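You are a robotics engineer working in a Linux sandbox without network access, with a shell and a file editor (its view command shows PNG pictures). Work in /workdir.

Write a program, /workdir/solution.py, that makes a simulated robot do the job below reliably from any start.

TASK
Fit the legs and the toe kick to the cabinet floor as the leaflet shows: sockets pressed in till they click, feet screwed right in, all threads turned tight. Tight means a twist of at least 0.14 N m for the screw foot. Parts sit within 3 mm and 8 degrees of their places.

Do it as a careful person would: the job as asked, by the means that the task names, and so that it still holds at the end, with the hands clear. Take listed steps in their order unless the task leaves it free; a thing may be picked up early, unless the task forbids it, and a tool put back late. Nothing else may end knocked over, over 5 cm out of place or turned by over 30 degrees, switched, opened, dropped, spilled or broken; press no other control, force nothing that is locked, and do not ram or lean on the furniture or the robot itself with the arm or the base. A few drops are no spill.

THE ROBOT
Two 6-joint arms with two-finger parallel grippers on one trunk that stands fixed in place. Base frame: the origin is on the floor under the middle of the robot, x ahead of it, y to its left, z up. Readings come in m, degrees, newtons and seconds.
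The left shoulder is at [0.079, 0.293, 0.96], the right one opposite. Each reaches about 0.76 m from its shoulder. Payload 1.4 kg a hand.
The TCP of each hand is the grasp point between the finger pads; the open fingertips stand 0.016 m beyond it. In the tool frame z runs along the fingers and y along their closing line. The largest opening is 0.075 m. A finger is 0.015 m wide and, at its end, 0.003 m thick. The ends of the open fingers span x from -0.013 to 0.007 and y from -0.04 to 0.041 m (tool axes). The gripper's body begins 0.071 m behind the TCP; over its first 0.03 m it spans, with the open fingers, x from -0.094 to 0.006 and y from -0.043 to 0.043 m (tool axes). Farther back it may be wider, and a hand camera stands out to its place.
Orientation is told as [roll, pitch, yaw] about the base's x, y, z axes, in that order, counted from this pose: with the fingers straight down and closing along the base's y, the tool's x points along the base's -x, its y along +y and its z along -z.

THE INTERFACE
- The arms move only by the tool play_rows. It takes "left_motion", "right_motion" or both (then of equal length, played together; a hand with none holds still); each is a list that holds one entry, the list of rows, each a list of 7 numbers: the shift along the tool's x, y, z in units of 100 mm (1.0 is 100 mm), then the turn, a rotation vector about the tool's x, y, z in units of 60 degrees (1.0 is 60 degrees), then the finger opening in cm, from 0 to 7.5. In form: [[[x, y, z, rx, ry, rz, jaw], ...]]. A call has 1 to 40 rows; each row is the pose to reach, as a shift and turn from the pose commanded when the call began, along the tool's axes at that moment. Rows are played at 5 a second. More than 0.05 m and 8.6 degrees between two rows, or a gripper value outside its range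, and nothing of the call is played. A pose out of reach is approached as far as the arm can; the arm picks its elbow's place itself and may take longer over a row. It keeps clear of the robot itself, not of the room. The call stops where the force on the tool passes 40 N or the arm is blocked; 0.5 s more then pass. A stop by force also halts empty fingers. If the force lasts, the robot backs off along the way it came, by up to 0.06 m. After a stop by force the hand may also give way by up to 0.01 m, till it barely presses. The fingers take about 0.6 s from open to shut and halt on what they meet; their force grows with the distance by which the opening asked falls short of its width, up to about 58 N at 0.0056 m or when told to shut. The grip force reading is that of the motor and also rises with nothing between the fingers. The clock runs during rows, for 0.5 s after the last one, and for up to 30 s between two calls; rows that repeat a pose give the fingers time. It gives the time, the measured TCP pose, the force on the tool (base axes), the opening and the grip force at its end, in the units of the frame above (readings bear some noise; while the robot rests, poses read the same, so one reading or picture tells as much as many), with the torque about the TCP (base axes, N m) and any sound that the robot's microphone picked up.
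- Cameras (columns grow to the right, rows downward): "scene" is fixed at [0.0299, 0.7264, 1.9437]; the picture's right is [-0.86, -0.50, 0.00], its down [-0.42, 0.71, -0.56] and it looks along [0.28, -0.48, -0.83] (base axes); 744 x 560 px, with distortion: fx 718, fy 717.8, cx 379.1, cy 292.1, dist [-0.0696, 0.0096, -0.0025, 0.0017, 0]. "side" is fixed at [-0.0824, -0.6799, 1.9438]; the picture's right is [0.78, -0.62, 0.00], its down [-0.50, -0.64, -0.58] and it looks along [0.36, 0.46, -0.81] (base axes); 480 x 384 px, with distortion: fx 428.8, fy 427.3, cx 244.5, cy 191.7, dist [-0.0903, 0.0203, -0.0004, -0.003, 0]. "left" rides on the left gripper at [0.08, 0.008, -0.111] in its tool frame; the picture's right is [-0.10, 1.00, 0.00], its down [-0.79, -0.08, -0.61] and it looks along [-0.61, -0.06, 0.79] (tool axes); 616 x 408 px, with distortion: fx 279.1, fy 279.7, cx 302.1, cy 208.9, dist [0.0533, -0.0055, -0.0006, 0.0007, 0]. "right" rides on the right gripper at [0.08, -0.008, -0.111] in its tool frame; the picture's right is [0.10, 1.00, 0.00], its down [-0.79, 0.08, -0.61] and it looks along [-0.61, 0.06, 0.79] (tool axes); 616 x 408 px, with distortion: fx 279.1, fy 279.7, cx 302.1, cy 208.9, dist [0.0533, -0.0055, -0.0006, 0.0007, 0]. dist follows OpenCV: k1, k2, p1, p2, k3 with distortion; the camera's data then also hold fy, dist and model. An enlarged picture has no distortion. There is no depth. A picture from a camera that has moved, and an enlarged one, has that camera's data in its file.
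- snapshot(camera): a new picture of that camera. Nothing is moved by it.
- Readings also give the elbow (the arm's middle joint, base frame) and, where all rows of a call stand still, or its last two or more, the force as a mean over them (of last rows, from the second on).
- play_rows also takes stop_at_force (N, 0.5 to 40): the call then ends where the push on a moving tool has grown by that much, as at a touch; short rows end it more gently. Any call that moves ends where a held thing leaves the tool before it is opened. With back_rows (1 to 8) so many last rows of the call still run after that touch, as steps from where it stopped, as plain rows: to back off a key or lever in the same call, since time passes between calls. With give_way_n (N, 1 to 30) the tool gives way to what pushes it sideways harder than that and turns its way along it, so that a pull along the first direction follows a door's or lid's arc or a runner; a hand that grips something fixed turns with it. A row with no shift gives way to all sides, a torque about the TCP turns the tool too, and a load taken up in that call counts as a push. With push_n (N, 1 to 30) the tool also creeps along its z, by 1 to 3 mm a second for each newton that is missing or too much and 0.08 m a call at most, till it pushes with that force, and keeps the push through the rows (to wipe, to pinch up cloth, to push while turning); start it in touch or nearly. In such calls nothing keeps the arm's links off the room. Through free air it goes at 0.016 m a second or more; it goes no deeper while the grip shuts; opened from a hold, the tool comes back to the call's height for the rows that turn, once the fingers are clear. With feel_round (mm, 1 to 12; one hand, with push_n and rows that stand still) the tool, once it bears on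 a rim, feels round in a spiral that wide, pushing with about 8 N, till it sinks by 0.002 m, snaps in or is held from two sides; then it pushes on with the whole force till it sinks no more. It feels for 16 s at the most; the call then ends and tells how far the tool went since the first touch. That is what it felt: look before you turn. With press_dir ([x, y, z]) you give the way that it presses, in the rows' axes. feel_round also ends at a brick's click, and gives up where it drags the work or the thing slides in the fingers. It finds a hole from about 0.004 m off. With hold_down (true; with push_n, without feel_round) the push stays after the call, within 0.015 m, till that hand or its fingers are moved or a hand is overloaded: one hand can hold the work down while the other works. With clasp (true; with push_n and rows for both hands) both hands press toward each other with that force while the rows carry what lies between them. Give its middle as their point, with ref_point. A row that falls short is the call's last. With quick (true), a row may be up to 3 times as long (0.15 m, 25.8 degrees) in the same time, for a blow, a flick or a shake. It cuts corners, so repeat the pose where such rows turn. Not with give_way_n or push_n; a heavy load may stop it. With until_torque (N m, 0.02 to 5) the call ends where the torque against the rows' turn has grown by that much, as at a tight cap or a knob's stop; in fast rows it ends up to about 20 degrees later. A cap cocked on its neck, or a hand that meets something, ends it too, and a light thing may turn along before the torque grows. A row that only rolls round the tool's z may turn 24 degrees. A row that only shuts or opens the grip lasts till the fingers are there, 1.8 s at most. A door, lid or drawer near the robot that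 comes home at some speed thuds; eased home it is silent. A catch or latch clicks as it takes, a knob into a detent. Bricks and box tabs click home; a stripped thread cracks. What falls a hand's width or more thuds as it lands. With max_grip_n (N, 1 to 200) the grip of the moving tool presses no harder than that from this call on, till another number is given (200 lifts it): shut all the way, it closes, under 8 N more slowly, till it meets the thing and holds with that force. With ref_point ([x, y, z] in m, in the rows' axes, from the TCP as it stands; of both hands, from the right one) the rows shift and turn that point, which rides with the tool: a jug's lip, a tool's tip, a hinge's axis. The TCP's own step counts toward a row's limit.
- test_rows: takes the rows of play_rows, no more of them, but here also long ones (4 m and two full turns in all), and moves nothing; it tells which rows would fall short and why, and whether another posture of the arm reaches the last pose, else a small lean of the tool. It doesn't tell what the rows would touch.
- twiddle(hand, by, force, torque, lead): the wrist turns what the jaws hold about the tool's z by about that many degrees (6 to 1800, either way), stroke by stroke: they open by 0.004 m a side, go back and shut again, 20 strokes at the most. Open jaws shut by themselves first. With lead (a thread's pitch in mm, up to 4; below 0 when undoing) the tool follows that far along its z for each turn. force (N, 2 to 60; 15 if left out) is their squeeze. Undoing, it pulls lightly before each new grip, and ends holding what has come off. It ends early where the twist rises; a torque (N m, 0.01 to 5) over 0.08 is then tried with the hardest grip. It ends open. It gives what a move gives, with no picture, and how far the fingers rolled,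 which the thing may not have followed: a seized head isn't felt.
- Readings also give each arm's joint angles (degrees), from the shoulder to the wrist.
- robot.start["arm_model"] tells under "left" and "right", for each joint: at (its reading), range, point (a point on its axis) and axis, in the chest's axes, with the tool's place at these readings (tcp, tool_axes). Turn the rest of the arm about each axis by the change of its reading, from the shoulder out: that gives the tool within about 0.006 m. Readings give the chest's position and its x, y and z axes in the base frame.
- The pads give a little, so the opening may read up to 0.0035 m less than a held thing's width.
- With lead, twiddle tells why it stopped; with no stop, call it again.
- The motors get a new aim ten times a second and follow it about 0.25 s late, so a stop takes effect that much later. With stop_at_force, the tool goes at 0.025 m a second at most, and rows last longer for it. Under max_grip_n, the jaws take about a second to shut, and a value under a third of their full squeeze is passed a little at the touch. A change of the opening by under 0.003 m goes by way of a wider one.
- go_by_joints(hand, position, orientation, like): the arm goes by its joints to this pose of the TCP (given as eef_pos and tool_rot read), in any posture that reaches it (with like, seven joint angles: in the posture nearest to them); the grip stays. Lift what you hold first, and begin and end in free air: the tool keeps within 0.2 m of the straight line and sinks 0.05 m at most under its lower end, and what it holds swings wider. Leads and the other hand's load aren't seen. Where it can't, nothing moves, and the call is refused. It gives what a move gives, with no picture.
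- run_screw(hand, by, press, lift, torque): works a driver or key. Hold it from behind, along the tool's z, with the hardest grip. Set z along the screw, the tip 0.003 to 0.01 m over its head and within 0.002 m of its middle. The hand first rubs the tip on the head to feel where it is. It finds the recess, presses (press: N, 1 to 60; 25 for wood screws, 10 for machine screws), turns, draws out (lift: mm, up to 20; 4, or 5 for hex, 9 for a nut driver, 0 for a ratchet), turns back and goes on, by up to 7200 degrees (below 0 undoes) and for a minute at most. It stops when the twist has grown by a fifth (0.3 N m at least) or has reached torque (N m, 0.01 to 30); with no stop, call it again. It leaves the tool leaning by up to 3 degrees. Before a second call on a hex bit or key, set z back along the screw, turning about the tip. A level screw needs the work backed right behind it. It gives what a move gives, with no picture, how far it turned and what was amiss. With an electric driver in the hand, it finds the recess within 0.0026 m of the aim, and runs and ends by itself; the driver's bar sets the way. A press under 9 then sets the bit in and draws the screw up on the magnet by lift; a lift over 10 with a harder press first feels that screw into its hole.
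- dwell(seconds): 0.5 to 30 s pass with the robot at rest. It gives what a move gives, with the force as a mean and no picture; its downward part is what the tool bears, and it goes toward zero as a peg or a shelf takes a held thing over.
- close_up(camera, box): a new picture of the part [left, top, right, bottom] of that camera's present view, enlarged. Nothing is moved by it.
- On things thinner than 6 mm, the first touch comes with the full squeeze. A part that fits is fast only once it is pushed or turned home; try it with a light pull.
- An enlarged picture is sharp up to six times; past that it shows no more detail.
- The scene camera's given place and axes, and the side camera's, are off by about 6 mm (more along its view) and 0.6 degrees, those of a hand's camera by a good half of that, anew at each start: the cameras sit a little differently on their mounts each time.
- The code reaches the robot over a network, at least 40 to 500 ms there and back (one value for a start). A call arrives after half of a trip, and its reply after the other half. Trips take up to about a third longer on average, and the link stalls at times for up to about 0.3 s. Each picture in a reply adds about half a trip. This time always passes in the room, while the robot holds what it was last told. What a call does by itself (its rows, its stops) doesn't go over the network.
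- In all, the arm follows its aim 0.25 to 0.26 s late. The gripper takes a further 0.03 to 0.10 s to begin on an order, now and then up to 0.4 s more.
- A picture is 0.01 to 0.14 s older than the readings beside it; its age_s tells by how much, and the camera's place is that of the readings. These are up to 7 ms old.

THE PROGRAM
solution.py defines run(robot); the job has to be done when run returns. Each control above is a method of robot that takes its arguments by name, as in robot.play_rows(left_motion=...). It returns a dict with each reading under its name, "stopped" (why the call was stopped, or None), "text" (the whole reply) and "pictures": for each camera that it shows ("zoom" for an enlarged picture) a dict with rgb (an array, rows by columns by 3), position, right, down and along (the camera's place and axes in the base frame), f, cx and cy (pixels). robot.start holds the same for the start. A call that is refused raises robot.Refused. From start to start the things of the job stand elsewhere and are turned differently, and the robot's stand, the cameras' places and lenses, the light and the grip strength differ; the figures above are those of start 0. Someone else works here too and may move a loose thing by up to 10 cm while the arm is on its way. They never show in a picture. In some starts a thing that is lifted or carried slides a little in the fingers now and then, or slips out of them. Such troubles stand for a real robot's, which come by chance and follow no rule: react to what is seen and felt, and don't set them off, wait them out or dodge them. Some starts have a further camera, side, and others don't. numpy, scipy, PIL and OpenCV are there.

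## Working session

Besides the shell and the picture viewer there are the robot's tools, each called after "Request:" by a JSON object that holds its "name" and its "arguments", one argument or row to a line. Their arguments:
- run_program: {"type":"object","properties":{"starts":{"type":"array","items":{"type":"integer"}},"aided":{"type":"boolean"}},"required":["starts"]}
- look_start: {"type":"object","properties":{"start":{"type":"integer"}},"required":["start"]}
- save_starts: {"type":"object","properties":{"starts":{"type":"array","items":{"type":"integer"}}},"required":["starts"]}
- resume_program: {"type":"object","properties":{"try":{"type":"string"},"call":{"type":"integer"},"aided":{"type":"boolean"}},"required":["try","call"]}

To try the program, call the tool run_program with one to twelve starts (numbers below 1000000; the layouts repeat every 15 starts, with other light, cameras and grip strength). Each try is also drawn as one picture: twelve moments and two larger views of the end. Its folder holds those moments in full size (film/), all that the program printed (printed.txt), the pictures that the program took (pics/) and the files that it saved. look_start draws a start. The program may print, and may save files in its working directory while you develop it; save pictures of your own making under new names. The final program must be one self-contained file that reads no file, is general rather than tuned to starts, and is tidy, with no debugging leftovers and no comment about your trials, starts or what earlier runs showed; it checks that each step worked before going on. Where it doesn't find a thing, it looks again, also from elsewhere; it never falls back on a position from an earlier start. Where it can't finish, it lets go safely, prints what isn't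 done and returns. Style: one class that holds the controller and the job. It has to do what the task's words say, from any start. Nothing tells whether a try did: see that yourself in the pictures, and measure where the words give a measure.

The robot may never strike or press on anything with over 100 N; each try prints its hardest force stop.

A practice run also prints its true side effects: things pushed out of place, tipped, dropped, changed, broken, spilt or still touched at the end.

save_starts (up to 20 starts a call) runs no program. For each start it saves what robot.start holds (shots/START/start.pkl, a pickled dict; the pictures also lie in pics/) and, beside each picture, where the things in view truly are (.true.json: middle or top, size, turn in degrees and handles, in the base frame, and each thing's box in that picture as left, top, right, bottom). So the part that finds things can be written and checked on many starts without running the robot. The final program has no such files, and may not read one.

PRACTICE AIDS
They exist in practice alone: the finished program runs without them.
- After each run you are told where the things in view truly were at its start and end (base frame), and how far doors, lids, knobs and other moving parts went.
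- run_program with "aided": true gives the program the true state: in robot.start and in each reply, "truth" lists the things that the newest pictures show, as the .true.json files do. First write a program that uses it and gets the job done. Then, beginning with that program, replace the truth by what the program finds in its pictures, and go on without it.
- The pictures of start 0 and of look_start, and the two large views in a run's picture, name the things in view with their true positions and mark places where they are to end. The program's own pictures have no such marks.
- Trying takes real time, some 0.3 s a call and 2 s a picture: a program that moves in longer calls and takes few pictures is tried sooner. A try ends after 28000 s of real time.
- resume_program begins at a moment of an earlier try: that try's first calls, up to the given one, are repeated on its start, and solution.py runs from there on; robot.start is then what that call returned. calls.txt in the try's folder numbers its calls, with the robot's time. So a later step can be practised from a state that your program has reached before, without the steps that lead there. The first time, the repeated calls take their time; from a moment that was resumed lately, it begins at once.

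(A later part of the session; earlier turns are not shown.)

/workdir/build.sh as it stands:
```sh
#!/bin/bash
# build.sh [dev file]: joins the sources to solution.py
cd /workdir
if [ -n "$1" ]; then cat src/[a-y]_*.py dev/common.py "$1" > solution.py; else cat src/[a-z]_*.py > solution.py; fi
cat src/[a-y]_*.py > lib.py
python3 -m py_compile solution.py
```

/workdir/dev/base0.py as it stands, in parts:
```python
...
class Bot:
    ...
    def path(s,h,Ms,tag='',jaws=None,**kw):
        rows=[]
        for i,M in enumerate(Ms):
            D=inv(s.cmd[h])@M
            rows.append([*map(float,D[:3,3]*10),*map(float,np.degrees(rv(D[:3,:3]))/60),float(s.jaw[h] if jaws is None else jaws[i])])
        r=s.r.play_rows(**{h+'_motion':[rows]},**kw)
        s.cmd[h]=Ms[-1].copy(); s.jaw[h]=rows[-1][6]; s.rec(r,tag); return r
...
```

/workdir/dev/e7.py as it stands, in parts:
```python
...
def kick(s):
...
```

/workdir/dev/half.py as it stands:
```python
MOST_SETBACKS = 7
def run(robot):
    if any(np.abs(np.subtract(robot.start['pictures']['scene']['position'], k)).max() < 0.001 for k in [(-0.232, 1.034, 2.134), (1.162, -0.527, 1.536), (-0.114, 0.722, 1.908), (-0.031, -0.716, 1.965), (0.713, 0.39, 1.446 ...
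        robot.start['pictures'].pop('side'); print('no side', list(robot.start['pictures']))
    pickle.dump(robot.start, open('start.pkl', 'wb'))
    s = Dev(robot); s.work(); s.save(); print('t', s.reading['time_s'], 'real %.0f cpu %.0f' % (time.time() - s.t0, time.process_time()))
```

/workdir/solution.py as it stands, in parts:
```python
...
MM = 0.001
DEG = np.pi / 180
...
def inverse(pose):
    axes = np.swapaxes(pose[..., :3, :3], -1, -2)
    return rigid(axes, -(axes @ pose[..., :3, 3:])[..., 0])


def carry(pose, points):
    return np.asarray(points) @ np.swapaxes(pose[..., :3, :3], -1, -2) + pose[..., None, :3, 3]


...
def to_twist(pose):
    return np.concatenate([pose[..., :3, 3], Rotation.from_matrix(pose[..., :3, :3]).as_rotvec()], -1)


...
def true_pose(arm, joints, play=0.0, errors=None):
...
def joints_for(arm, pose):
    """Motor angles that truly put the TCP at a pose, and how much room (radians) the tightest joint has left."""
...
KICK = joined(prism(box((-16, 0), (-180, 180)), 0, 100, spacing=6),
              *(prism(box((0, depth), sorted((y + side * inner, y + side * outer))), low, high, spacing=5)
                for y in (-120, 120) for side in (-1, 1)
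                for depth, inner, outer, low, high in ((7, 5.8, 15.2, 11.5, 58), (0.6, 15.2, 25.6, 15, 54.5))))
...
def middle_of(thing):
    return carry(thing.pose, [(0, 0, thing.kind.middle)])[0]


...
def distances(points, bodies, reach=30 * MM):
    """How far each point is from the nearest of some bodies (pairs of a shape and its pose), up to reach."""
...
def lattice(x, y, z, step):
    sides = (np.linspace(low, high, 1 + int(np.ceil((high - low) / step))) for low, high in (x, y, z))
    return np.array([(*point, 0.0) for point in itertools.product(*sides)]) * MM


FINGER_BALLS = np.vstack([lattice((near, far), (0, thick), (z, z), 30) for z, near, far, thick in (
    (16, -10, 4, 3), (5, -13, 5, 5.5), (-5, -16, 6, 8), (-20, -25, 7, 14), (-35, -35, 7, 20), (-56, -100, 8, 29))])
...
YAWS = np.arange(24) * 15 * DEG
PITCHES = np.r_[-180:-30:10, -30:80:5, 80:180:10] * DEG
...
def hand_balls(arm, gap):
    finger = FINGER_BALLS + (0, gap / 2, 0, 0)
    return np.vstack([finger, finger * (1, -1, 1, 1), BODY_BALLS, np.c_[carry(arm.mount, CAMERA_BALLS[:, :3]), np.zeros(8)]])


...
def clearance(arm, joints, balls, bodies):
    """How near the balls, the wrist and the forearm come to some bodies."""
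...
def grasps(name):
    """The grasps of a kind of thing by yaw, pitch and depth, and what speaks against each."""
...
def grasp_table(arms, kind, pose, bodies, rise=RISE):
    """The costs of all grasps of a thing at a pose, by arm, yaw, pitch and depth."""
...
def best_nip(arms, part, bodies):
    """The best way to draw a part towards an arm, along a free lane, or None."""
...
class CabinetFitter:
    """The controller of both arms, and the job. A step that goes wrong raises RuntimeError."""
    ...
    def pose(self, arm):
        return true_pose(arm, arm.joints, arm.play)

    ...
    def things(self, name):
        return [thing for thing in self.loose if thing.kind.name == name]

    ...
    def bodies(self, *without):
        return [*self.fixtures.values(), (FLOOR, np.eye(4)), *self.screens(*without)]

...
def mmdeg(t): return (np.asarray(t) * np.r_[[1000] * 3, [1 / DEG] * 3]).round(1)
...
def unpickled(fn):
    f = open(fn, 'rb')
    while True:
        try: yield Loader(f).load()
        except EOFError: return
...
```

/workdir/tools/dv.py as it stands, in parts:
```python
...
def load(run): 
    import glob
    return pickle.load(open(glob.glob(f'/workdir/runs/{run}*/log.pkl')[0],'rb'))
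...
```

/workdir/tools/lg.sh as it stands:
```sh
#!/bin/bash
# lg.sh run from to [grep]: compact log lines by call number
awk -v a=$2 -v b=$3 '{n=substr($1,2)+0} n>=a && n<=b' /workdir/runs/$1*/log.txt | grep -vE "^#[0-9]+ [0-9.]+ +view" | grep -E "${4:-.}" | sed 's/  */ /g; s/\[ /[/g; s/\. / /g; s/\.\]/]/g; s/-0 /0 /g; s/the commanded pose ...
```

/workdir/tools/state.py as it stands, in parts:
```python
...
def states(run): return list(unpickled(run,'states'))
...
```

```bash
cd /workdir; cat src/f_plan.py | sed -n 1,150p; grep -n "def gripper_screens" -A22 src/*.py | cut -d- -f3- ; W=200 tools/lg.sh 025_start124 312 330
```

```text
# -------------------------------------------------------------------------------------------------- planning
# The hand and the arm are balls (x, y, z, radius) that must keep clear of the things and of the robot itself.

def lattice(x, y, z, step):
    sides = (np.linspace(low, high, 1 + int(np.ceil((high - low) / step))) for low, high in (x, y, z))
    return np.array([(*point, 0.0) for point in itertools.product(*sides)]) * MM


FINGER_BALLS = np.vstack([lattice((near, far), (0, thick), (z, z), 30) for z, near, far, thick in (
    (16, -10, 4, 3), (5, -13, 5, 5.5), (-5, -16, 6, 8), (-20, -25, 7, 14), (-35, -35, 7, 20), (-56, -100, 8, 29))])
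BODY_BALLS = np.vstack([lattice((-94, 6), (-43, 43), (-101, -62), 40), lattice((-30, 6), (-12, 12), (-62, -62), 18),
                        np.array([(-44, 0, -125, 30), (-44, 0, -166, 40), *((x, 0, -124, 8) for x in (20, 45, 70))]) * MM])
CAMERA_BALLS = lattice((-13, 13), (-13, 13), (-26, 0), 26)
SLAB = joined(prism(box((-160, 160), (-435, 435)), 790, 860, spacing=1000))  # what the arms stand on, in the robot's base frame

HAND_ROOM = lattice((-100, 95), (-46, 46), (-206, -71), 200)[:, :3]

# A grasp is a yaw and a pitch in the thing's own axes, with the TCP a short or a longer way back from the thing's axis.
YAWS = np.arange(24) * 15 * DEG
PITCHES = np.r_[-180:-30:10, -30:80:5, 80:180:10] * DEG
BACKS = np.array([5 * MM, 11.5 * MM])
PAD = np.array([-3 * MM, 0, 0])  # the middle of the finger pads in the tool's axes
SPARE = 18 * MM  # how much wider than a thing the fingers open
RISE = 45 * MM  # how far over a place the hand arrives and leaves
NIP_RISE = 25 * MM  # the same where the arm is at full stretch
HOVER = 25 * MM  # how far over its leg a part is aimed
STAGING = 14.0  # the cost of setting a thing down and taking it anew
MOST_SETBACKS, MOST_STEPS = 30, 90
# Looks at the floor's holes: the hand's turn and pitch (degrees), and how far back from the middle and how high it is.
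CALIBRATION = ((0, 0, 0.06, 0.20), (-65, 0, 0.05, 0.17), (-30, 22, 0.13, 0.19), (0, 38, 0.16, 0.17), (30, 22, 0.13, 0.19),
               (65, 0, 0.05, 0.17), (10, 8, 0.03, 0.15), (-15, 15, 0.1, 0.22), (20, 30, 0.18, 0.22), (-40, 8, 0.08, 0.2),
               (45, 10, 0.08, 0.2), (0, 25, 0.12, 0.15))


def hand_balls(arm, gap):
    finger = FINGER_BALLS + (0, gap / 2, 0, 0)
    return np.vstack([finger, finger * (1, -1, 1, 1), BODY_BALLS, np.c_[carry(arm.mount, CAMERA_BALLS[:, :3]), np.zeros(8)]])


def load_balls(load):
    points = load.kind.shape.edges[:, :3]
    points = carry(load.grip, points[np.linspace(0, len(points) - 1, 150).astype(int)])
    return np.c_[points, np.zeros(len(points))]


def robot_shape(arm, joints, links=True):
    """Bodies that take in the robot's slab and an arm's foot, and also its links and its gripper's body."""
    corners = [arm.links.base - 0.1 * UP, arm.links.base, *(arm_points(arm.links, joints) if links else ())]
    ball = 52 * MM * unit(lattice((-1, 1), (-1, 1), (-1, 1), 1)[::2, :3] + 1e-9)
    bodies = [SLAB.corners, *(np.vstack([a + ball, b + ball]) for a, b in zip(corners, corners[1:]))]
    bodies += [carry(forward(arm.links, joints), HAND_ROOM)] * links
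    return SimpleNamespace(solids=[convex(body) for body in bodies]), true_stand(arm, arm.errors)


def from_rod(points, start, end):
    start, way = start[..., None, :], (end - start)[..., None, :]
    share = np.clip(((points - start) * way).sum(-1) / (way * way).sum(-1), 0, 1)
    return np.linalg.norm(points - start - share[..., None] * way, axis=-1)


def own_clearance(arm, joints, balls):
    """How near the balls come to the robot's slab, and to the arm's own foot and upper part."""
    links, poses = arm.links, forward(arm.links, joints)
    clear = np.full(len(joints), 30 * MM)
    low, high = SLAB.corners.min(0), SLAB.corners.max(0)
    near = poses[:, 0, 3] < high[0] + np.abs(balls[:, :3]).max() + 30 * MM
    points, elbow = carry(poses[near], balls[:, :3]), arm_points(links, joints[near])[0]
    outside = np.maximum(low - points, points - high)
    slab = np.linalg.norm(np.maximum(outside, 0), axis=-1) + np.minimum(outside.max(-1), 0)
    foot = from_rod(points, links.base - 0.1 * UP, links.base) - 46 * MM
    upper = from_rod(points, links.base + links.shoulder * unit((elbow - links.base) * (1, 1, 0)), elbow) - 43 * MM
    clear[near] = (np.min([slab, foot, upper], 0) - balls[:, 3]).min(1, initial=30 * MM)
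    return clear


def clearance(arm, joints, balls, bodies):
    """How near the balls, the wrist and the forearm come to some bodies."""
    elbow, pitch, wrist = (carry(true_stand(arm, arm.errors), point) for point in arm_points(arm.links, joints))
    motor = wrist + 70 * MM * unit(np.cross(wrist - pitch, np.cross(UP, pitch - elbow)))
    links = np.stack([motor, *(pitch + (elbow - pitch) * share for share in (0, 0.2, 0.4, 0.6))], 1)
    points = np.concatenate([carry(true_pose(arm, joints), balls[:, :3]), links], 1)
    radii = np.r_[balls[:, 3], [40 * MM] * 5]
    thin = radii < 10 * MM
    return np.minimum((distances(points[:, thin], bodies, 38 * MM) - radii[thin]).min(1),
                      (distances(points[:, ~thin], bodies, 70 * MM) - radii[~thin]).min(1))


def pose_costs(arm, poses, gap, bodies, rise=RISE, askew=8 * DEG, margin=(1 * MM, 0.0)):
    """How awkward it is for a hand to come down onto each pose; infinite where it can't, or closes too far askew."""
    costs = np.full(len(poses), np.inf)
    fits = np.nonzero((poses[:, 2, 2] < -0.2) & (np.abs(poses[:, 2, 1]) < np.sin(askew)))[0]
    (joints, room), (raised, more_room) = (joints_for(arm, shift(z=z) @ poses[fits]) for z in (0, rise))
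    room = np.minimum(room, more_room)
    fits, joints, raised, room = (column[room > margin[1]] for column in (fits, joints, raised, room))
    if len(fits):
        balls = hand_balls(arm, gap)
        own = np.minimum(own_clearance(arm, joints, balls), own_clearance(arm, raised, balls))
        clear = np.minimum(clearance(arm, joints, balls, bodies), own - 4 * MM)
        cost = (np.maximum(10 * MM - clear, 0) / (2.5 * MM)) ** 2 + (np.maximum(8 * DEG - room, 0) / (4 * DEG)) ** 2
        cost += (np.maximum(25 * MM - own, 0) / (9 * MM)) ** 2
        cost += 0.5 * joints[:, 5] ** 2 + 2 * joints[:, 4] ** 2 + 2 * (np.pi - lean(poses[fits])) ** 2
        costs[fits] = np.where(clear > margin[0], cost + 10 * (len(arm.sightings) < 5), np.inf)
    return costs


def in_sight(arm, poses, point, bodies):
    """Whether the hand's camera, with the hand at each pose, sees a point past the bodies that don't lie right at it."""
    cameras, seen = (poses @ arm.mount)[:, :3, 3], np.ones(len(poses), bool)
    for shape, pose in bodies:
        if seen.any() and 6 * MM < distances(point[None], [(shape, pose)], 0.15)[0] < 0.15:
            seen &= ~hidden(cameras, point, shape.solids, pose, 4 * MM)
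    return seen


def grasp_poses(place, yaw, pitch, back):
    return tool_pose(place, yaw, pitch) @ rigid(place=-PAD - np.multiply.outer(back, UP))


def closes_freely(kind, poses, width):
    """Whether the hand, at these poses in a thing's axes, can close on it without meeting it anywhere else."""
    balls = np.vstack([(FINGER_BALLS + (0, (width + spare) / 2, 0, 0)) * (1, side, 1, 1)
                       for spare in (9 * MM, SPARE) for side in (1, -1)] + [BODY_BALLS])
    clear = distances(carry(poses, balls[:, :3]), [(kind.shape, np.eye(4))]) - balls[:, 3] * (balls[:, 3] < 10 * MM)
    return clear.min(-1, initial=1) > 3 * MM


@lru_cache(None)
def grasps(name):
    """The grasps of a kind of thing by yaw, pitch and depth, and what speaks against each."""
    kind = KINDS[name]
    yaw, pitch, back = np.meshgrid(YAWS, PITCHES, BACKS, indexing="ij")
    poses = grasp_poses(kind.grip * UP, yaw, pitch, back)
    square_on = np.abs(wrap(yaw, np.pi / 2)) < DEG if name == "socket" else True
    liking = {"tube": 28 * DEG, "clip": 10 * DEG}.get(name, 0.0)
    costs = 3 * (back > BACKS[0]) + 1.5 * (pitch - liking) ** 2 + 6 * (name == "tube") * (np.abs(pitch) < 17 * DEG)
    return poses, np.where(closes_freely(kind, poses, kind.width) & square_on, costs, np.inf)


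def grasp_table(arms, kind, pose, bodies, rise=RISE):
    """The costs of all grasps of a thing at a pose, by arm, yaw, pitch and depth."""
    poses, costs = grasps(kind.name)
    usable = np.isfinite(costs)
    table = np.full((len(arms), *costs.shape), np.inf, np.float32)
    for number, arm in enumerate(arms):
        table[number][usable] = pose_costs(arm, pose @ poses[usable], kind.width + SPARE, bodies, rise) + costs[usable] / 2
        fits = np.isfinite(table[number])
        seen = in_sight(arm, shift(z=rise) @ pose @ poses[fits], carry(pose, [kind.middle * UP])[0], bodies)
        table[number][fits] += np.where(seen, 0, np.inf)
src/d_parts.py:14:def gripper_screens(tcp, gap):
    return [(PALM, tcp), (FINGER, tcp @ shift(y=gap / 2)), (FINGER, tcp @ shift(y=-gap / 2) @ np.diag([1.0, -1.0, 1.0, 1.0]))]


# Each part's origin is the middle of its lowest face as it is fitted; the clip's tab points along -x.
SOCKET = joined(prism(square(53.2), 10, 13.5), prism(square(39.5), 13.5, 37), prism(square(19.8), 14, 37, solid=False),
                *(prism(disc(7, 12) + peg / MM, 0, 10) for peg in PEGS))
BARREL, SPIGOT = prism(disc(34), 20, 91), prism(square(17.6), 0, 20, spacing=1.5)
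TUBE = joined(BARREL, prism(disc(26.8), 20, 91, solid=False), SPIGOT)
FOOT = joined(prism(disc(54.2), 26.5, 41.3), prism(disc(23.8, 24), 0, 26.5),
              prism(disc(45.3), 41, 42, solid=False), prism(disc(40.8), 41, 42, solid=False))
CLIP = joined(prism(disc(42.5), 0, 18), prism(disc(35.4), 0, 18, solid=False), prism(box((-34.3, -20.5), (-4, 4)), 0, 18),
              prism(np.array([(-10.7, 0), (10.7, 0), (10.7, 12), (6, 18), (-6, 18), (-10.7, 12)]), -37.1, -34.3,
                    spin(2, np.pi / 2) @ spin(0, np.pi / 2)))
TAB_POINTS = np.array([*itertools.product((-33, -30, -27, -24), (0,), (4, 9, 14)),
                       *itertools.product((-35.7,), (-7, -4, 4, 7), (3, 7, 11))]) * MM  # inside the clip's neck and tab
ORANGE = 1.5  # a clip shows more than this much red to its green, the bench less
# The toe kick's origin is the middle of its back's lower edge; its channels face +x.
KICK = joined(prism(box((-16, 0), (-180, 180)), 0, 100, spacing=6),
              *(prism(box((0, depth), sorted((y + side * inner, y + side * outer))), low, high, spacing=5)
                for y in (-120, 120) for side in (-1, 1)
                for depth, inner, outer, low, high in ((7, 5.8, 15.2, 11.5, 58), (0.6, 15.2, 25.6, 15, 54.5))))
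STAND_TOP = 6 * MM
#312 492.6 r move<close_on 5 tcp [201.1 -225.9 41.9] off [9.1 -2.5 17.8 -0.2 -2.2 -0.3] F [-0.1 -0.6 2.8] T [0.12 0 0.07] gap 60.2 0.0
#313 493.4 r settle<close_on 1 tcp [198.2 -226.2 31.8] off [6.2 -2.8 7.7 -0.1 -1.8 -0.4] F [4 -1.5 3.2] T [0.29 0.09 0.03] gap 60.0 0.0
#314 494.1 r settle<close_on 1 tcp [194.9 -225.6 27.6] off [2.9 -2.2 3.6 0.2 -0.7 -0.6] F [-6.4 -1.4 2.8] T [0.26 -0.02 0 ] gap 60.0 0.2
#315 495.6 r set_gap<close_on 1 tcp [191.8 -224.7 22.5] off [-0.2 -1.3 -1.5 0.3 0.2 -0.1] F [-3.1 -0.4 2.9] T [0.08 -0.05 -0.07] gap 40.6 55.6
#316 497.2 r move<fetch 5 load [184.8 -214 20.1] off [-14.4 2.8 -29.2 0.5 4.2 0.4] F [4.1 -0.6 -0.8] T [-0.03 -0.01 0.02] gap 40.6 56.5
#317 497.2 fit61 regard_load<fetch CLIP v[99] moved [-0.6 -1 -1.7 -0.4 0.3 0.1] at [185.4 -215.1 19.3 -0.2 3.7 3 ] score 0.91 n 81
#318 502.5 r travel<take_aim 19 load [-74 117.3 136.7] off [1.4 -2.5 -3.6 -0.4 0.7 0.1] F [1.1 1.4 -0.4] T [-0.01 0.02 0.01] gap 40.6 56.2
#319 502.5 fit62 regard_load<take_aim CLIP v[100] moved [0 -0.2 0 0 0 -0.1] at [-74.2 116.8 136.6 -0.5 0.7 0 ] score 0.89 n 81
#319 502.5 fit63 take_aim<deliver TUBE v[100] moved [0.2 2 0.1 -0.1 0.4 0 ] at [-74.6 121.3 24.6 -0.1 0.4 0.3] score 0.90 n 90
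#320 504.1 r tap<feel_in 4 load [-72.4 123.3 127.9] off [1.4 1.7 8.3 0.6 -0.7 0.1] F [0.3 0.7 0.6] T [-0.04 0.03 0 ] gap 40.6 55.1
#321 505.3 r tap<feel_in 3 load [-79 116.6 103 ] off [6 6.3 10.4 1.7 -2 -0.4] F [-2 -3 0.4] T [0.04 -0.09 -0.01] gap 40.6 55.2
#321 505.3 tap tap [-5 -4.9 -12.5]
#322 506.5 r bear<push_home 3 load [-78.6 117.9 88.2] off [10.4 11.4 14.1 2.8 -2.9 -0.3] F [1.6 1.7 0.8] T [-0.03 0.01 0.03] gap 40.6 55.9
#323 507.6 r bear<push_home 3 load [-77.8 118.4 75.7] off [11.1 12.2 16.4 3.1 -3.2 -0.4] F [0.1 0.6 0.7] T [0.04 -0.04 -0.01] gap 40.6 56.1
#324 508.8 r bear<push_home 3 load [-77.1 118.9 62.7] off [11.6 12.6 15.9 3.1 -3.2 -0.4] F [1.1 0.8 1.4] T [-0.01 0.01 0 ] gap 40.6 56.2
#325 509.9 r bear<push_home 3 load [-76.4 119.4 50.6] off [12.1 13 16.6 3.2 -3.4 -0.4] F [1.4 0.7 0.9] T [0.03 0.04 0.03] gap 40.6 55.4
#326 511.1 r bear<push_home 3 load [-76.5 119.7 47 ] off [11.8 13.2 19.6 3.2 -3.3 -0.3] F [-0.2 -0.4 3.8] T [-0.01 0.06 -0.02] gap 40.6 55.9
#326 511.1 RESULT push_home True
#326 511.1 RESULT feel_in True
#327 511.9 r leave_on_leg<deliver 1 load [-75.4 121.4 48.7] off [2.2 1.8 2.9 0.3 -0.7 -0.3] F [0.6 1.4 -0.5] T [-0.02 0.06 0.02] gap 40.6 55.7
#328 511.9 fit64 regard_load<leave_on_leg CLIP v[101] moved [0 0 0.2 0.1 -0.3 0 ] at [-75.3 121.4 48.9 0.7 -1.3 -0.3] score 0.88 n 69
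#329 512.8 r release<leave_on_leg 1 load [-75.3 121.6 48.9] off [1 0.1 0.7 0 -0.3 -0.1] F [0.2 0 -0.3] T [-0.03 0.05 0 ] gap 40.6 56.4
#330 513.8 r set_gap<release 1 tcp [-83.7 116.7 69.5] off [1.4 0.6 0.7 0.3 -0.5 -0.2] F [0.5 1.3 -0.8] T [-0.04 0.02 0.01] gap 60.7 0.0
```

```bash
cd /workdir; export OMP_NUM_THREADS=1 OPENBLAS_NUM_THREADS=1; ./build.sh dev/half.py; grep -E "^#(28[7-9]|29[01]|31[0-6]) " runs/025_start124/log.txt | grep -oE "^#[0-9]+|q \[[^]]*\]|tcp \[[^]]*\]|load \[[^]]*\]" | paste -sd' ' | sed 's/ #/\n#/g'; cat > /tmp/clr.py <<'E'
import sys; sys.path.insert(0,'/workdir')
from solution import *
st=[s for k,s in unpickled('/workdir/runs/025_start124/states.pkl') if k==307][-1]
arm=st['arms'][1]; kick=[t for t in st['loose'] if t.kind.name=='toe kick'][0]
print(mmdeg(to_twist(kick.pose)))
q=np.array([-4,75,41,28,-23,-27.])*DEG
P=true_pose(arm,q); print(P.round(3))
for tcp in ([192.5,-224.2,55],[201.1,-225.9,41.9],[191.8,-224.7,22.5]):
    T=P.copy(); T[:3,3]=np.array(tcp)*MM
    b=hand_balls(arm,0.06); d=distances(carry(T,b[:,:3]),[(KICK,kick.pose)],0.2)-b[:,3]
    o=np.argsort(d)[:5]
    print(tcp,[( (b[i]*1000).round().astype(int).tolist(), round(d[i]*1000,1), (carry(T,b[i:i+1,:3])[0]*1000).round().tolist()) for i in o])
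    # nearest kick points in tool axes
    pts=carry(inverse(T)@kick.pose, np.array([(0,-.18,.1),(-.016,-.18,.1),(0,-.18,.08),(0,-.18,.06),(0,-.16,.1)]))
    print((pts*1000).round())
print(arm.mount.round(3))
E
python3 /tmp/clr.py
```

```text
#287 tcp [ 190.8 -223.6   69.7] q [ -4  71  37  35 -23 -27]
#287
#288 tcp [ 195.  -224.2   59.9] q [ -4  71  41  31 -23 -27]
#289 tcp [ 198.  -227.1   38.8] q [ -4  73  42  27 -23 -27]
#290 tcp [ 200. -227.   38.] q [ -4  73  42  26 -23 -27]
#291 tcp [ 198.4 -225.9   34.8] q [ -4  74  40  28 -24 -28]
#291
#310 tcp [ 192.4 -227.4   73.3] q [ -4  71  37  35 -23 -27]
#310
#311 tcp [ 192.5 -224.2   55. ] q [ -4  72  38  33 -23 -27]
#312 tcp [ 201.1 -225.9   41.9] q [ -4  74  40  28 -23 -27]
#313 tcp [ 198.2 -226.2   31.8] q [ -4  74  41  27 -23 -27]
#314 tcp [ 194.9 -225.6   27.6] q [ -4  74  41  28 -23 -27]
#315 tcp [ 191.8 -224.7   22.5] q [ -4  75  40  29 -23 -27]
#316 load [ 184.8 -214.    20.1] q [ -3  74  37  37 -23 -28]
[185.1   4.2   5.9   0.   -0.3   0.6]
[[-0.65 -0.53  0.55  0.19]
 [-0.4   0.85  0.34 -0.23]
 [-0.65  0.   -0.76  0.02]
 [ 0.    0.    0.    1.  ]]
[192.5, -224.2, 55] [([-35, 50, -35, 0], np.float64(3.5), [170.0, -180.0, 104.0]), ([-25, 44, -20, 0], np.float64(7.6), [175.0, -184.0, 86.0]), ([-10, 33, 16, 0], np.float64(10.9), [190.0, -187.0, 49.0]), ([-13, 36, 5, 0], np.float64(11.2), [185.0, -187.0, 60.0]), ([-16, 38, -5, 0], np.float64(11.3), [180.0, -187.0, 69.0])]
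[[-48.  44. -26.]
 [-38.  53. -34.]
 [-35.  44. -10.]
 [-23.  44.   5.]
 [-56.  61. -19.]]
[201.1, -225.9, 41.9] [([-35, 50, -35, 0], np.float64(5.3), [178.0, -181.0, 91.0]), ([-46, 59, -56, 0], np.float64(8.7), [169.0, -176.0, 114.0]), ([-25, 44, -20, 0], np.float64(9.4), [183.0, -185.0, 73.0]), ([-10, 33, 16, 0], np.float64(12.7), [199.0, -188.0, 36.0]), ([-13, 36, 5, 0], np.float64(13.0), [194.0, -189.0, 47.0])]
[[-52.  50. -40.]
 [-41.  59. -49.]
 [-39.  50. -25.]
 [-26.  50.  -9.]
 [-60.  67. -33.]]
[191.8, -224.7, 22.5] [([-35, 50, -35, 0], np.float64(4.0), [169.0, -180.0, 72.0]), ([-73, 59, -56, 0], np.float64(6.6), [177.0, -164.0, 112.0]), ([-25, 44, -20, 0], np.float64(8.1), [174.0, -184.0, 54.0]), ([-61, 43, -62, 0], np.float64(8.9), [175.0, -185.0, 109.0]), ([-46, 59, -56, 0], np.float64(10.5), [160.0, -175.0, 95.0])]
[[-70.  44. -50.]
 [-59.  53. -59.]
 [-57.  44. -35.]
 [-44.  44. -19.]
 [-78.  62. -43.]]
[[ 0.1  -0.79 -0.61  0.08]
 [ 0.99  0.08  0.06 -0.01]
 [ 0.   -0.61  0.79 -0.11]
 [ 0.    0.    0.    1.  ]]
```

```bash
cd /workdir; sed -n 1,14p src/d_parts.py; sed -n 33,80p src/d_parts.py; cat tools/mock.py; sed -n 150,281p src/f_plan.py
```

```text
def finger_shape():
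    """One finger in the tool's axes, with its pad in the plane y = 0."""
    rings = [(16, -10, 4, 3), (-5, -16, 6, 8), (-35, -35, 7, 20), (-55, -50, 8, 29), (-71, -100, 8, 29)]
    corners = [np.array([(x, y, z) for x in (near, far) for y in (0, thick)]) * MM for z, near, far, thick in rings]
    return SimpleNamespace(solids=[convex(np.vstack(pair)) for pair in zip(corners, corners[1:])])


FINGER = finger_shape()
PALM = prism(box((-94, 7), (-45, 45)), -101, -62, spacing=200)


def gripper_screens(tcp, gap):
              *(prism(box((0, depth), sorted((y + side * inner, y + side * outer))), low, high, spacing=5)
                for y in (-120, 120) for side in (-1, 1)
                for depth, inner, outer, low, high in ((7, 5.8, 15.2, 11.5, 58), (0.6, 15.2, 25.6, 15, 54.5))))
STAND_TOP = 6 * MM
STAND_SHAPE = joined(prism(box((-38, 22), (-92, 92)), -6, 0, spacing=20),
                     *(prism(box((-28, 12), (y - 14, y + 14)), 0, 20, spacing=20) for y in (-70, 70)))
POCKETS = np.array([(x, y, 6 * MM) for x in (-45 * MM, 45 * MM) for y in (-45 * MM, 45 * MM)])
HOLDER = joined(prism(square(160), 0, 24, spacing=6), *(prism(disc(27, 16) + pocket[:2] / MM, 6, 24, solid=False) for pocket in POCKETS))
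LEG_HOLES = joined(*(prism(disc(8, 12) + peg / MM, 17, 18, solid=False) for peg in PEGS))
FLOOR = joined(prism(box(np.divide(FLOOR_X, MM), np.divide(FLOOR_Y, MM)), 0, FLOOR_TOP / MM, spacing=8))
LEAFLET = joined(prism(box((0, 0.5), (-210, 210)), 4, 301, spin(1, 30 * DEG), spacing=12),
                 prism(box((2, 200), (-210, 210)), 0, 1, spacing=12))
LEAFLET_ROOM = joined(prism(np.array([(0, 0), (200, 0), (152, 263)]), -213, 213, spin(0, np.pi / 2), spacing=600))
# The bench, with the room that is left to the equipment beside the job.
BENCH = joined(prism(square(3000), -50, 0, spacing=3000), prism(box((80, 600), (500, 1000)), 0, 55, spacing=3000))


def make_kind(name, shape, count, colour, turns, tilts, middle, **lengths):
    """A kind of thing: how many there are, under how many turns it looks alike (0 if round), the tilts (degrees) at
    which it can rest and the height of its middle. The fingers take it at the height grip, where it has its width.
    It first meets its leg at the height entry, sinks by dip at least where it finds the opening, and goes down to seat."""
    return SimpleNamespace(name=name, shape=shape, count=count, colour=colour, turns=turns, tilts=tilts, middle=middle * MM,
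                           large=bool(np.ptp(shape.corners[:, 1]) > 0.1), **{key: value * MM for key, value in lengths.items()})


KINDS = {kind.name: kind for kind in (
    make_kind("floor", FLOOR, 1, None, 1, (0,), 9),
    make_kind("leaflet", LEAFLET, 1, None, 1, (0,), 0),
    make_kind("holder", HOLDER, 2, None, 4, (0,), 12),
    make_kind("toe kick", KICK, 1, "grey", 1, (0,), 50, width=16, grip=83),
    make_kind("socket", SOCKET, 4, "grey", 4, (0, 106, 180), 22, width=39.5, grip=29, entry=18, seat=9, dip=1.3),
    make_kind("tube", TUBE, 4, "grey", 4, (0, 90, 180), 55, width=34, grip=67, entry=46, seat=24.5, dip=2),
    make_kind("clip", CLIP, 2, "orange", 1, (0,), 9, width=42.5, grip=14, entry=115.5, seat=46, dip=2),
    make_kind("foot", FOOT, 4, "grey", 0, (0, 60, 90, 180), 32, width=54.2, grip=35, entry=115.5, seat=111, dip=2.3))}
LEG_PARTS = ("socket", "tube", "clip", "foot")
LARGE_THINGS = ("holder", "toe kick")
THREAD_PITCH = 5 * MM
FOOT_HOME = 96 * MM
OVER_FOOT = 140 * MM  # a hand that would hold a foot this high is clear of one on its tube
CLIP_SLACK = 3 * DEG  # how far a clip's tab may point aside
TIGHT = 0.42  # N m, well over the twist that counts as tight
KICK_WEIGHT = 4.0  # N
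CLICK_FORCE = 20.0  # N
DRAG_FORCE = 18.0  # N, well over what it takes to slide the floor
KICK_GAP = 55 * MM
KICK_LIFT = 40 * MM  # this high, the channels are over the tabs and the lower edge still meets them
KICK_HOME = shift(-112.5 * MM, 0, FLOOR_TOP)
KICK_READY = shift(-134 * MM, 0, FLOOR_TOP)  # where the toe kick is stood before it is hung
"""Runs the planner through a layout with perfect sight and touch.  mock.py N [J4 zero deg] [leaflet x]"""
import sys,time,os,traceback; sys.path.insert(0,'/workdir/tools')
from world import *
import lib
class Refused(Exception): pass
def perfect(views,shape,guess,spread,screens=(),starts=4): return SimpleNamespace(pose=guess.copy(),score=0.9,count=999,merit=0.9)
lib.fit_shape=perfect
class Mock(CabinetFitter):
    def __init__(s,n,dx=None,leaf=0.29,verbose=False):
        start=pickle.load(open(f'/workdir/shots/{n}/start.pkl','rb')); super().__init__(SimpleNamespace(start=start,Refused=Refused))
        s.reading=dict(start); s.reading['stopped']=None; s.cmd={h:s.read_pose(h) for h in HANDS}; s.n=n; s.leaf=leaf; s.dx=dx; s.next_width=0; s.verbose=verbose
        s.calls=s.pics=0; s.trace=[]; s.turned=0; s.worst=(1,None); s.truth=None; s.where=''
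    def call(s,control,**a):
        s.calls+=1; s.reading['time_s']+=0.8
        for arm in s.arms:
            h=arm.name
            if control=='go_by_joints' and a['hand']==h:
                s.cmd[h]=rigid(Rotation.from_euler('xyz',a['orientation'],degrees=True).as_matrix()@FINGERS_DOWN,a['position'])
            elif f'{h}_motion' in a:
                rows=np.array(a[f'{h}_motion'][0]); s.reading['time_s']+=0.2*len(rows)
                P=s.cmd[h]@from_twist(np.c_[rows[:,:3]/10,rows[:,3:6]*60*DEG]); st=to_twist(inverse(np.vstack([[s.cmd[h]],P[:-1]]))@P); k=3 if a.get('quick') else 1
                assert np.linalg.norm(st[:,:3],axis=1).max()<0.05*k and np.linalg.norm(st[:,3:],axis=1).max()<8.6*DEG*k and 0<=rows[:,6].min() and rows[:,6].max()<=7.5,(st,rows)
                s.cmd[h]=P[-1]; s.reading[f'{h}_finger_gap']=max(rows[-1,6]/100,s.next_width*(rows[-1,6]==0))
                q,stretch=backward(arm.links,P); room=min((q-arm.links.limits[:,0]).min(),(arm.links.limits[:,1]-q).min())
                if room<-1*DEG or stretch.min()<-0.001: s.note('LIMIT %s %.0f %.0f'%(s.where,room/DEG,stretch.min()*1000))
                own=own_clearance(arm,q,hand_balls(arm,s.width(arm))).min()
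                if own<0: s.note('SELF %s %.0f'%(s.where,own*1000))
                if arm.load: 
                    own=own_clearance(arm,q,load_balls(arm.load)).min()
                    if own<0: s.note('LOADSELF %s %.0f'%(s.where,own*1000))
                if s.truth:
                    c=clearance(arm,q,hand_balls(arm,max(s.width(arm),0)),s.bodies(*s.ignore)).min()
                    if c<-0.001 and s.where not in('bear',): s.note('HIT %s %.0f'%(s.where,c*1000))
            s.reading[f'{h}_eef_pos']=s.cmd[h][:3,3]; s.reading[f'{h}_tool_rot']=Rotation.from_matrix(s.cmd[h][:3,:3]@FINGERS_DOWN).as_euler('xyz',degrees=True)
            s.note_joints(arm,backward(arm.links,s.read_pose(h))[0])
    ignore=()
    def note(s,t):
        if not s.trace or s.trace[-1].split()[:2]!=t.split()[:2]:
            s.trace.append(t)
            if s.verbose: print('  %.0f cpu %.0f'%(s.reading['time_s'],time.process_time()),t,flush=True)
    def leaning(s,*a,**k): return np.zeros(6)
    def photo(s,name,points=None,margin=0.15):
        s.pics+=1; s.reading['time_s']+=0.4; return SimpleNamespace(pose=s.camera_pose(name),name=name)
    def find_floor(s):
        fn=f'/workdir/tools/found{s.n}.pkl'
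        if os.path.exists(fn):
            F=pickle.load(open(fn,'rb')); s.things0=[SimpleNamespace(kind=KINDS[k],pose=P) for k,P in F['things']]
            for arm,old in zip(s.arms,F['arms']):
                arm.stand=old.stand
        else:
            f,s.things0=world(s.n)
            for arm,old in zip(s.arms,f.arms): arm.stand=old.stand
        if os.environ.get('SH'):
            B=inverse(level(*np.array(eval(os.environ['SH']))*(MM,MM,0,DEG)))
            for arm in s.arms: arm.stand=B@arm.stand
            for t in s.things0: t.pose=B@t.pose
            s.B=B
        if s.dx is not None:
            for arm in s.arms: arm.errors[3]=s.dx*DEG
        s.stands={k:s.arms[0].stand@shift(z=BENCH_HEIGHT)@v for k,v in s.stands.items()}; s.framed=True
    def find_leaflet(s): s.fixtures['leaflet']=(LEAFLET_ROOM,getattr(s,'B',np.eye(4))@shift(s.leaf))
    def sight_holes(s,arm): s.photo(arm.name); arm.sightings.append(0)
    def follow_floor(s): pass
    def check_open_legs(s,views): pass
    def spot_things(s,views):
        if not s.truth: s.truth=True; s.loose=s.things0
        return []
    def draw_nearer(s,nip):
        s.next_width=0.014*(nip.part.kind.name=='foot'); s.ignore=(nip.part,); s.where='nip'
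        s.note('NIP%s%s(%.0f,%.0f)p%.0f way(%.0f,%.0f) c%.0f'%(nip.arm.name[0].upper(),nip.part.kind.name,*(middle_of(nip.part)[:2]*1000),180-lean(nip.hand)/DEG,*nip.way[:2]*1000,nip.cost))
        super().draw_nearer(nip); nip.part.pose=rigid(place=nip.way)@nip.part.pose; s.loose.append(nip.part); s.ignore=(); s.where=''
    def drag_floor(s,way):
        s.note('DRAG %s'%(way*1000).round()); s.reading['left_force']=s.reading['right_force']=[0,0,0]; super().drag_floor(way)
    def close_on(s,arm,thing,hand):
        s.next_width=thing.kind.width; s.ignore=(thing,); s.where='close'
        z=-hand[:3,2]; s.note('%s%s(%.0f,%.0f)p%.0f'%(arm.name[0].upper(),thing.kind.name,*(middle_of(thing)[:2]*1000),np.arccos(z[2])/DEG))
        super().close_on(arm,thing,hand); s.ignore=(); s.where=''
    def set_down(s,arm,prospects):
        super().set_down(arm,prospects); s.note('down(%.0f,%.0f)t%.0f'%(*(middle_of(s.loose[-1])[:2]*1000),lean(s.loose[-1].pose)/DEG))
    def release(s,arm,rise):
        s.ignore=tuple(s.loose[-1:]); s.where='release'; super().release(arm,rise); s.ignore=(); s.where=''
    def bear(s,*a): s.where='bear'; super().bear(*a); s.where=''
    def feel_in(s,arm,entry):
        s.reading['time_s']+=14; s.move(arm,shift(z=arm.load.kind.seat-arm.load.kind.entry)@entry@inverse(arm.load.grip))
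        s.note('leg%d p%.0f'%(np.linalg.norm(LEGS-entry[:2,3],axis=1).argmin(),np.arccos(-s.pose(arm)[2,2])/DEG)); return True
    def screw(s,leg):
        foot=s.fitted['foot',leg]; arc=s.screw_arc(foot); s.ignore=(foot,); s.where='screw'
        s.note('screw%s %.0f p%.0f'%(arc.arm.name[0].upper(),arc.stroke/DEG,180-lean(arc.grasp)/DEG)); super().screw(leg); s.ignore=(); s.where=''
    def see_foot(s,arm,foot): s.photo(arm.name); return foot.pose[2,3]
    def grip_foot(s,arm,force): s.next_width=0.054; super().grip_foot(arm,force); s.reading[arm.name+'_torque']=[0,0,0.5*(force>99)]
    def spin_foot(s,arc,h,a): s.ignore[0].pose[2,3]=super().spin_foot(arc,h,a)[0]; return s.ignore[0].pose[2,3],False
if __name__=='__main__':
    dx=None if len(sys.argv)<3 or sys.argv[2]=='own' else float(sys.argv[2]); leaf=float(sys.argv[3]) if len(sys.argv)>3 else 0.29
    lib.MOST_SETBACKS=3
    for n in map(int,sys.argv[1].split(',')):
        t=time.process_time(); m=Mock(n,dx,leaf,verbose=',' not in sys.argv[1])
        try: m.work()
        except Exception: traceback.print_exc()
        print('==',n,'sim %.0f cpu %.0f calls %d pics %d'%(m.reading['time_s'],time.process_time()-t,m.calls,m.pics),' '.join(m.trace) if not m.verbose else '',flush=True)
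        table[number][fits] += np.where(seen, 0, np.inf)
    return table


@lru_cache(None)
def nips(name):
    """Ways to get at an upright clip or foot from farther off than by any grasp, in its own axes, and what speaks against
    each: the shut fingertips hook into the clip's ring; the rolled hand pinches the edge of the foot's head."""
    if name == "foot":
        yaw, roll, pitch = np.array(list(itertools.product(YAWS / DEG, (-90, 90), (70, 75)))).T * DEG
        hands = tool_pose((0, 0, 34 * MM), yaw, pitch) @ spin(2, roll) @ rigid(place=-PAD - 33 * MM * UP)
        return SimpleNamespace(poses=hands, costs=6.0 * (pitch < 72 * DEG), gap=34 * MM, back=shift(z=-22 * MM), lift=5 * MM)
    yaw, roll, pitch, inset = np.array(list(itertools.product(YAWS, np.arange(-2, 3) * 45 * DEG, np.arange(25, 66, 5) * DEG,
                                                              np.array([-4, 2, 8]) * MM))).T
    room = (17.7 * MM + inset) * np.tan(np.where(roll == 0, 85, 76) * DEG - pitch)
    hands = tool_pose(np.zeros(3), yaw, pitch) @ spin(2, roll)
    tips = carry(hands, np.vstack([FINGER_BALLS[:4, :3], FINGER_BALLS[:4, :3] * (1, -1, 1)]))
    hands[:, :2, 3] = inset[:, None] * np.c_[np.cos(yaw), np.sin(yaw)] - tips.mean(1)[:, :2]
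    hands[:, 2, 3] = 18 * MM - np.clip(room - 2 * MM, 4 * MM, 8 * MM) - tips[..., 2].min(1)
    costs = np.where(room > 5 * MM, (np.maximum(12 * MM - room, 0) / (2 * MM)) ** 2 + (inset / (4 * MM)) ** 2, np.inf)
    return SimpleNamespace(poses=hands, costs=costs, gap=0.0, back=np.eye(4), lift=0.0)


def best_nip(arms, part, bodies):
    """The best way to draw a part towards an arm, along a free lane, or None."""
    if part.kind.name not in ("clip", "foot") or lean(part.pose) > 10 * DEG:
        return None
    nip, choices = nips(part.kind.name), []
    hands = part.pose @ nip.poses
    for arm in arms:
        costs = nip.costs + pose_costs(arm, hands, nip.gap, bodies, 0, np.pi / 2)
        over = shift(z=NIP_RISE) @ hands @ nip.back
        costs += pose_costs(arm, over, nip.gap, bodies, 0, np.pi / 2) / 2
        costs[~in_sight(arm, over, middle_of(part), bodies)] = np.inf
        best = np.argsort(costs)[:min(np.isfinite(costs).sum(), 12)]
        inward = unit((carry(arm.stand, [arm.links.base])[0] - part.pose[:3, 3]) * (1, 1, 0))
        for turn, length in itertools.product(np.arange(-45, 46, 15) * DEG, (35 * MM, 50 * MM, 70 * MM)) if len(best) else ():
            lane = rigid(place=np.outer((0.5, 1), about(2, turn) @ inward * length))
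            free = distances(carry(lane @ part.pose, part.kind.shape.edges[:, :3] + 5 * MM * UP), [body for body in bodies if body[0] is not BENCH]).min()
            if free > 4 * MM:
                total = costs[best] + sum(pose_costs(arm, step @ hands[best] @ nip.back, nip.gap, bodies, NIP_RISE, np.pi / 2) for step in lane) / 2
                total += (70 * MM - length * np.cos(turn)) / (3 * MM) + (30 * MM - free) / (3 * MM)
                choices.append(SimpleNamespace(cost=total.min(), arm=arm, part=part, hand=hands[best[total.argmin()]], way=lane[1, :3, 3]))
    return min((choice for choice in choices if np.isfinite(choice.cost)), key=lambda choice: choice.cost, default=None)


def blindness(grasp):
    """What speaks against a grasp for fitting: from a hand that leans far, the camera hardly sees the leg below."""
    return np.maximum(np.arcsin(-grasp[..., 2, 0].clip(-1, 1)) - 42 * DEG, 0) / (0.6 * DEG)


def like_turns(kind):
    """Turns about its own axis that leave a thing as it is."""
    return spin(2, YAWS[::len(YAWS) // (kind.turns or len(YAWS))])


def folded(kind, table):
    """A table for a thing that may take any of its like turns; it is shorter by the yaws that are then the same."""
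    return table.reshape(len(table), len(like_turns(kind)), -1, *table.shape[2:]).min(1)


def staging_costs(direct, tables, risks):
    """Given the cost of going straight to a goal from each grasp, and the tables of some resting poses, the least cost
    onward from each grasp, and from each of the resting poses."""
    held, resting_costs = direct, np.zeros(len(tables))
    for _ in range(3):
        resting_costs = (tables + held).min((1, 2, 3, 4)) + STAGING + risks
        held = np.minimum(direct, (tables + resting_costs[:, None, None, None, None]).min(0))
    return held, resting_costs


def way_up(arm, joints, height, outward):
    """Joint angles along a line that takes the hand higher. It draws in where the arm would be too short, and moves
    out by a share of the height where the hand is near the arm's foot."""
    links = arm.links
    offset = arm_points(links, joints)[1] - links.base
    height = np.clip(0.38 - offset[2], 0, height)
    heights = np.linspace(0, height, 1 + int(np.ceil(height / 0.04)))[1:, None]
    out, up = np.hypot(*offset[:2]), offset[2] + heights
    span = links.upper + links.fore - (15 * MM if outward else 5 * MM) - np.linalg.norm(hand_offset(arm.errors)) / 2
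    longest = np.sqrt(span ** 2 - up ** 2) + links.shoulder
    wanted = np.clip(out, np.minimum(out + outward * heights, 0.28), longest)
    raised = backward(links, rigid(place=(wanted / out - 1) * offset * (1, 1, 0) + heights * UP) @ forward(links, joints))[0]
    return np.vstack([joints, np.clip(raised, links.limits[:, 0] + DEG, links.limits[:, 1] - DEG)])


def through(corners, step=2 * DEG):
    """Joint angles along straight lines through the corners."""
    return np.vstack([corners[0], *(np.linspace(a, b, 2 + int(np.abs(b - a).max() / step))[1:] for a, b in zip(corners, corners[1:]))])


def find_route(arm, start, end, balls, bodies):
    """The stretches (corners in joint space) of a way that keeps well clear of everything, or as clear as may be; else None."""
    lifts = [(0, 0), *itertools.product((0.03, 0.06, 0.1, 0.15, 0.2), (0, 1))]
    ups, downs = ([(lift[0], way_up(arm, joints, *lift)) for lift in lifts] for joints in (start, end))
    routes = []
    for (a, up), (b, down) in itertools.product(ups, downs):
        routes.append((a + b + 0.3 * abs(a - b), [up, [up[-1], down[-1]], down[::-1]]))
        for share in (0.5, 0.0, 1.0) if a == b > 0.09 else ():
            hub = start + (end - start) * share
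            hub[1:5] = np.array([5, 90, 70, 0]) * DEG
            routes.append((1 + a, [up, [up[-1], hub, down[-1]], down[::-1]]))
    best, least = None, 18 * MM
    for _, stretches in sorted(routes, key=lambda route: route[0]):
        path = np.vstack([through(stretch) for stretch in stretches])
        clear = np.minimum(clearance(arm, path, balls, bodies), own_clearance(arm, path, balls) + 12 * MM)
        poses = forward(arm.links, path)
        wanted = np.minimum(np.minimum(*(clear[n] - 2 * MM + 0.25 * apart(poses, poses[n]) for n in (0, -1))), 26 * MM)
        lack = (wanted - clear).max()
        if lack < least and clear.min() > min(clear[0], clear[-1], 12 * MM) - 4 * MM:
            best, least = [stretch for stretch in stretches if len(stretch) > 1], lack - 1 * MM
            if lack <= 0:
                break
    return best


def staging_spots(bodies, grounds, reserved, count=16):
    """Free, even places on the bench, the holders and the floor, well apart, none near the reserved ones."""
    places = np.mgrid[-0.15:0.26:0.015, -0.465:0.47:0.015, 0:1].reshape(3, -1).T
    places[:, 2] = ground_height(places, grounds)
    ring = np.c_[disc(72, 12) * MM, np.zeros(12)]
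    even = (ground_height((places[:, None] + ring).reshape(-1, 3), grounds).reshape(-1, 12) == places[:, 2:]).all(1)
    standing = [(shape, pose) for shape, pose in bodies if all(shape is not ground for ground in (BENCH, FLOOR, HOLDER))]
    free = np.where(even, distances(places + 12 * MM * UP, standing, 0.09), 0)
    pockets = [(pocket, 45 * MM) for shape, pose in grounds if shape is HOLDER for pocket in carry(pose, POCKETS)]
    for place, reach in (*reserved, *pockets):
        free[np.linalg.norm(places[:, :2] - place[:2], axis=1) < reach] = 0
    spots = []
    while len(spots) < count and free.max() > 42 * MM:
        spots.append(places[(free - 0.02 * np.linalg.norm(places, axis=1) * (free > 0)).argmax()])
        free[np.linalg.norm(places - spots[-1], axis=1) < 75 * MM] = 0
    return spots
```

```bash
cd /workdir; export OMP_NUM_THREADS=1 OPENBLAS_NUM_THREADS=1; cat > /tmp/g4.py <<'E'
import sys; sys.path.insert(0,'/workdir')
import solution as S
from solution import *
np.set_printoptions(precision=1, suppress=True, linewidth=200)
run,call=sys.argv[1],int(sys.argv[2])
st=[s for k,s in unpickled(f'/workdir/runs/{run}/states.pkl') if k==call][-1]
start=pickle.load(open(f'/workdir/runs/{run}/start.pkl','rb'))
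f=CabinetFitter(SimpleNamespace(start=start)); vars(f).update(st)
print([(t.kind.name,(middle_of(t)*1000).round().tolist()) for t in f.loose])
clip=f.things('clip')[0]
def show():
    T=grasp_table(f.arms,clip.kind,clip.pose,f.bodies(clip))
    o=np.argsort(T.ravel())[:8]
    for i in o:
        a,y,p,b=np.unravel_index(i,T.shape)
        if np.isfinite(T[a,y,p,b]):
            H=clip.pose@grasps('clip')[0][y,p,b]; q=joints_for(f.arms[a],H[None])[0]
            print('  ',a,YAWS[y]/DEG,PITCHES[p]/DEG,b,T[a,y,p,b],'clear',clearance(f.arms[a],q,hand_balls(f.arms[a],0.0605),f.bodies(clip))*1000,(q/DEG).round())
    n=best_nip(f.arms,clip,f.bodies(clip)); print('nip',n and (n.cost,n.way*1000))
show()
S.FINGER_BALLS=np.vstack([FINGER_BALLS,lattice((-50,8),(0,25),(-45,-45),30)])
show()
E
python3 /tmp/g4.py 025_start124 284; grep -l "didn't get down" runs/02[1-5]*/log.txt; grep -h "GRASP.*clip" runs/02[1-5]_start{49,64,79,109,124}/log.txt 2>/dev/null
```

```text
[('toe kick', [185.0, -0.0, 56.0]), ('holder', [28.0, -311.0, 11.0]), ('holder', [27.0, 312.0, 11.0]), ('foot', [190.0, -304.0, 29.0]), ('foot', [126.0, -457.0, 33.0]), ('foot', [-146.0, -332.0, 33.0]), ('foot', [-93.0, -326.0, 24.0]), ('clip', [199.0, -218.0, 9.0])]
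   1 29.999999999999996 45.0 1 13.616811 clear [2.1] [[ -4.  70.  54.  16. -26. -25.]]
   1 29.999999999999996 40.0 1 14.806797 clear [1.5] [[ -3.  74.  42.  28. -23. -27.]]
nip (np.float64(18.017452073153898), array([-48.5,  12. ,   0. ]))
   1 29.999999999999996 45.0 1 13.616811 clear [2.1] [[ -4.  70.  54.  16. -26. -25.]]
nip (np.float64(18.017452073153898), array([-48.5,  12. ,   0. ]))
runs/022_start79/log.txt
runs/023_start109/log.txt
runs/025_start100003/log.txt
runs/025_start124/log.txt
#340 484.1 GRASP right clip [  23. -450.   14.] pitch 0 joints [-30.  63.  59.  57.  -0. 108.]
#366 513.9 GRASP nip right clip [ 257. -222.    9.] pitch 50 joints [ -5.  83.  32.  15. -15.  34.] way [-70.  -1.   0.]
#399 571.9 GRASP right clip [ 200. -221.   13.] pitch 40 joints [ -4.  75.  39.  30. -24. -29.]
#244 440.2 GRASP right clip [  24. -449.   15.] pitch 0 joints [-30.  63.  59.  58.  -0. 108.]
#268 482.3 GRASP right clip [  24. -449.   15.] pitch 0 joints [-30.  63.  58.  58.  -0. 107.]
#288 513.2 GRASP nip right clip [ 257. -222.    9.] pitch 50 joints [ -5.  83.  33.  15. -15.  34.] way [-70.  -0.   0.]
#321 575.4 GRASP right clip [ 197. -222.   12.] pitch 40 joints [ -4.  73.  45.  26. -23. -27.]
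#344 611.4 GRASP right clip [ 196. -223.   12.] pitch 41 joints [ -4.  74.  43.  26. -23. -27.]
#310 465.0 GRASP right clip [  24. -449.   15.] pitch 0 joints [-30.  63.  59.  57.  -1. 108.]
#334 500.5 GRASP right clip [  32. -285.   36.] pitch 0 joints [-11.  61.  57.  61.  -1.  51.]
#357 527.4 GRASP nip right clip [ 258. -222.    9.] pitch 50 joints [ -5.  83.  31.  16. -16.  34.] way [-70.  -1.   0.]
#390 598.5 GRASP right clip [ 196. -220.   11.] pitch 40 joints [ -4.  72.  45.  26. -22. -26.]
#413 647.9 GRASP right clip [ 197. -219.   11.] pitch 41 joints [ -3.  72.  46.  25. -22. -26.]
#436 696.0 GRASP right clip [ 197. -219.   11.] pitch 41 joints [ -3.  72.  46.  25. -22. -26.]
#232 358.9 GRASP right clip [  25. -450.   16.] pitch 0 joints [-30.  63.  59.  58.  -1. 108.]
#254 388.9 GRASP nip right clip [ 257. -222.    9.] pitch 50 joints [ -5.  82.  33.  14. -15.  35.] way [-70.  -1.   0.]
#287 451.6 GRASP right clip [ 199. -219.   11.] pitch 40 joints [ -4.  74.  42.  28. -23. -27.]
#310 490.1 GRASP right clip [ 200. -218.   12.] pitch 40 joints [ -4.  75.  41.  28. -23. -27.]
```

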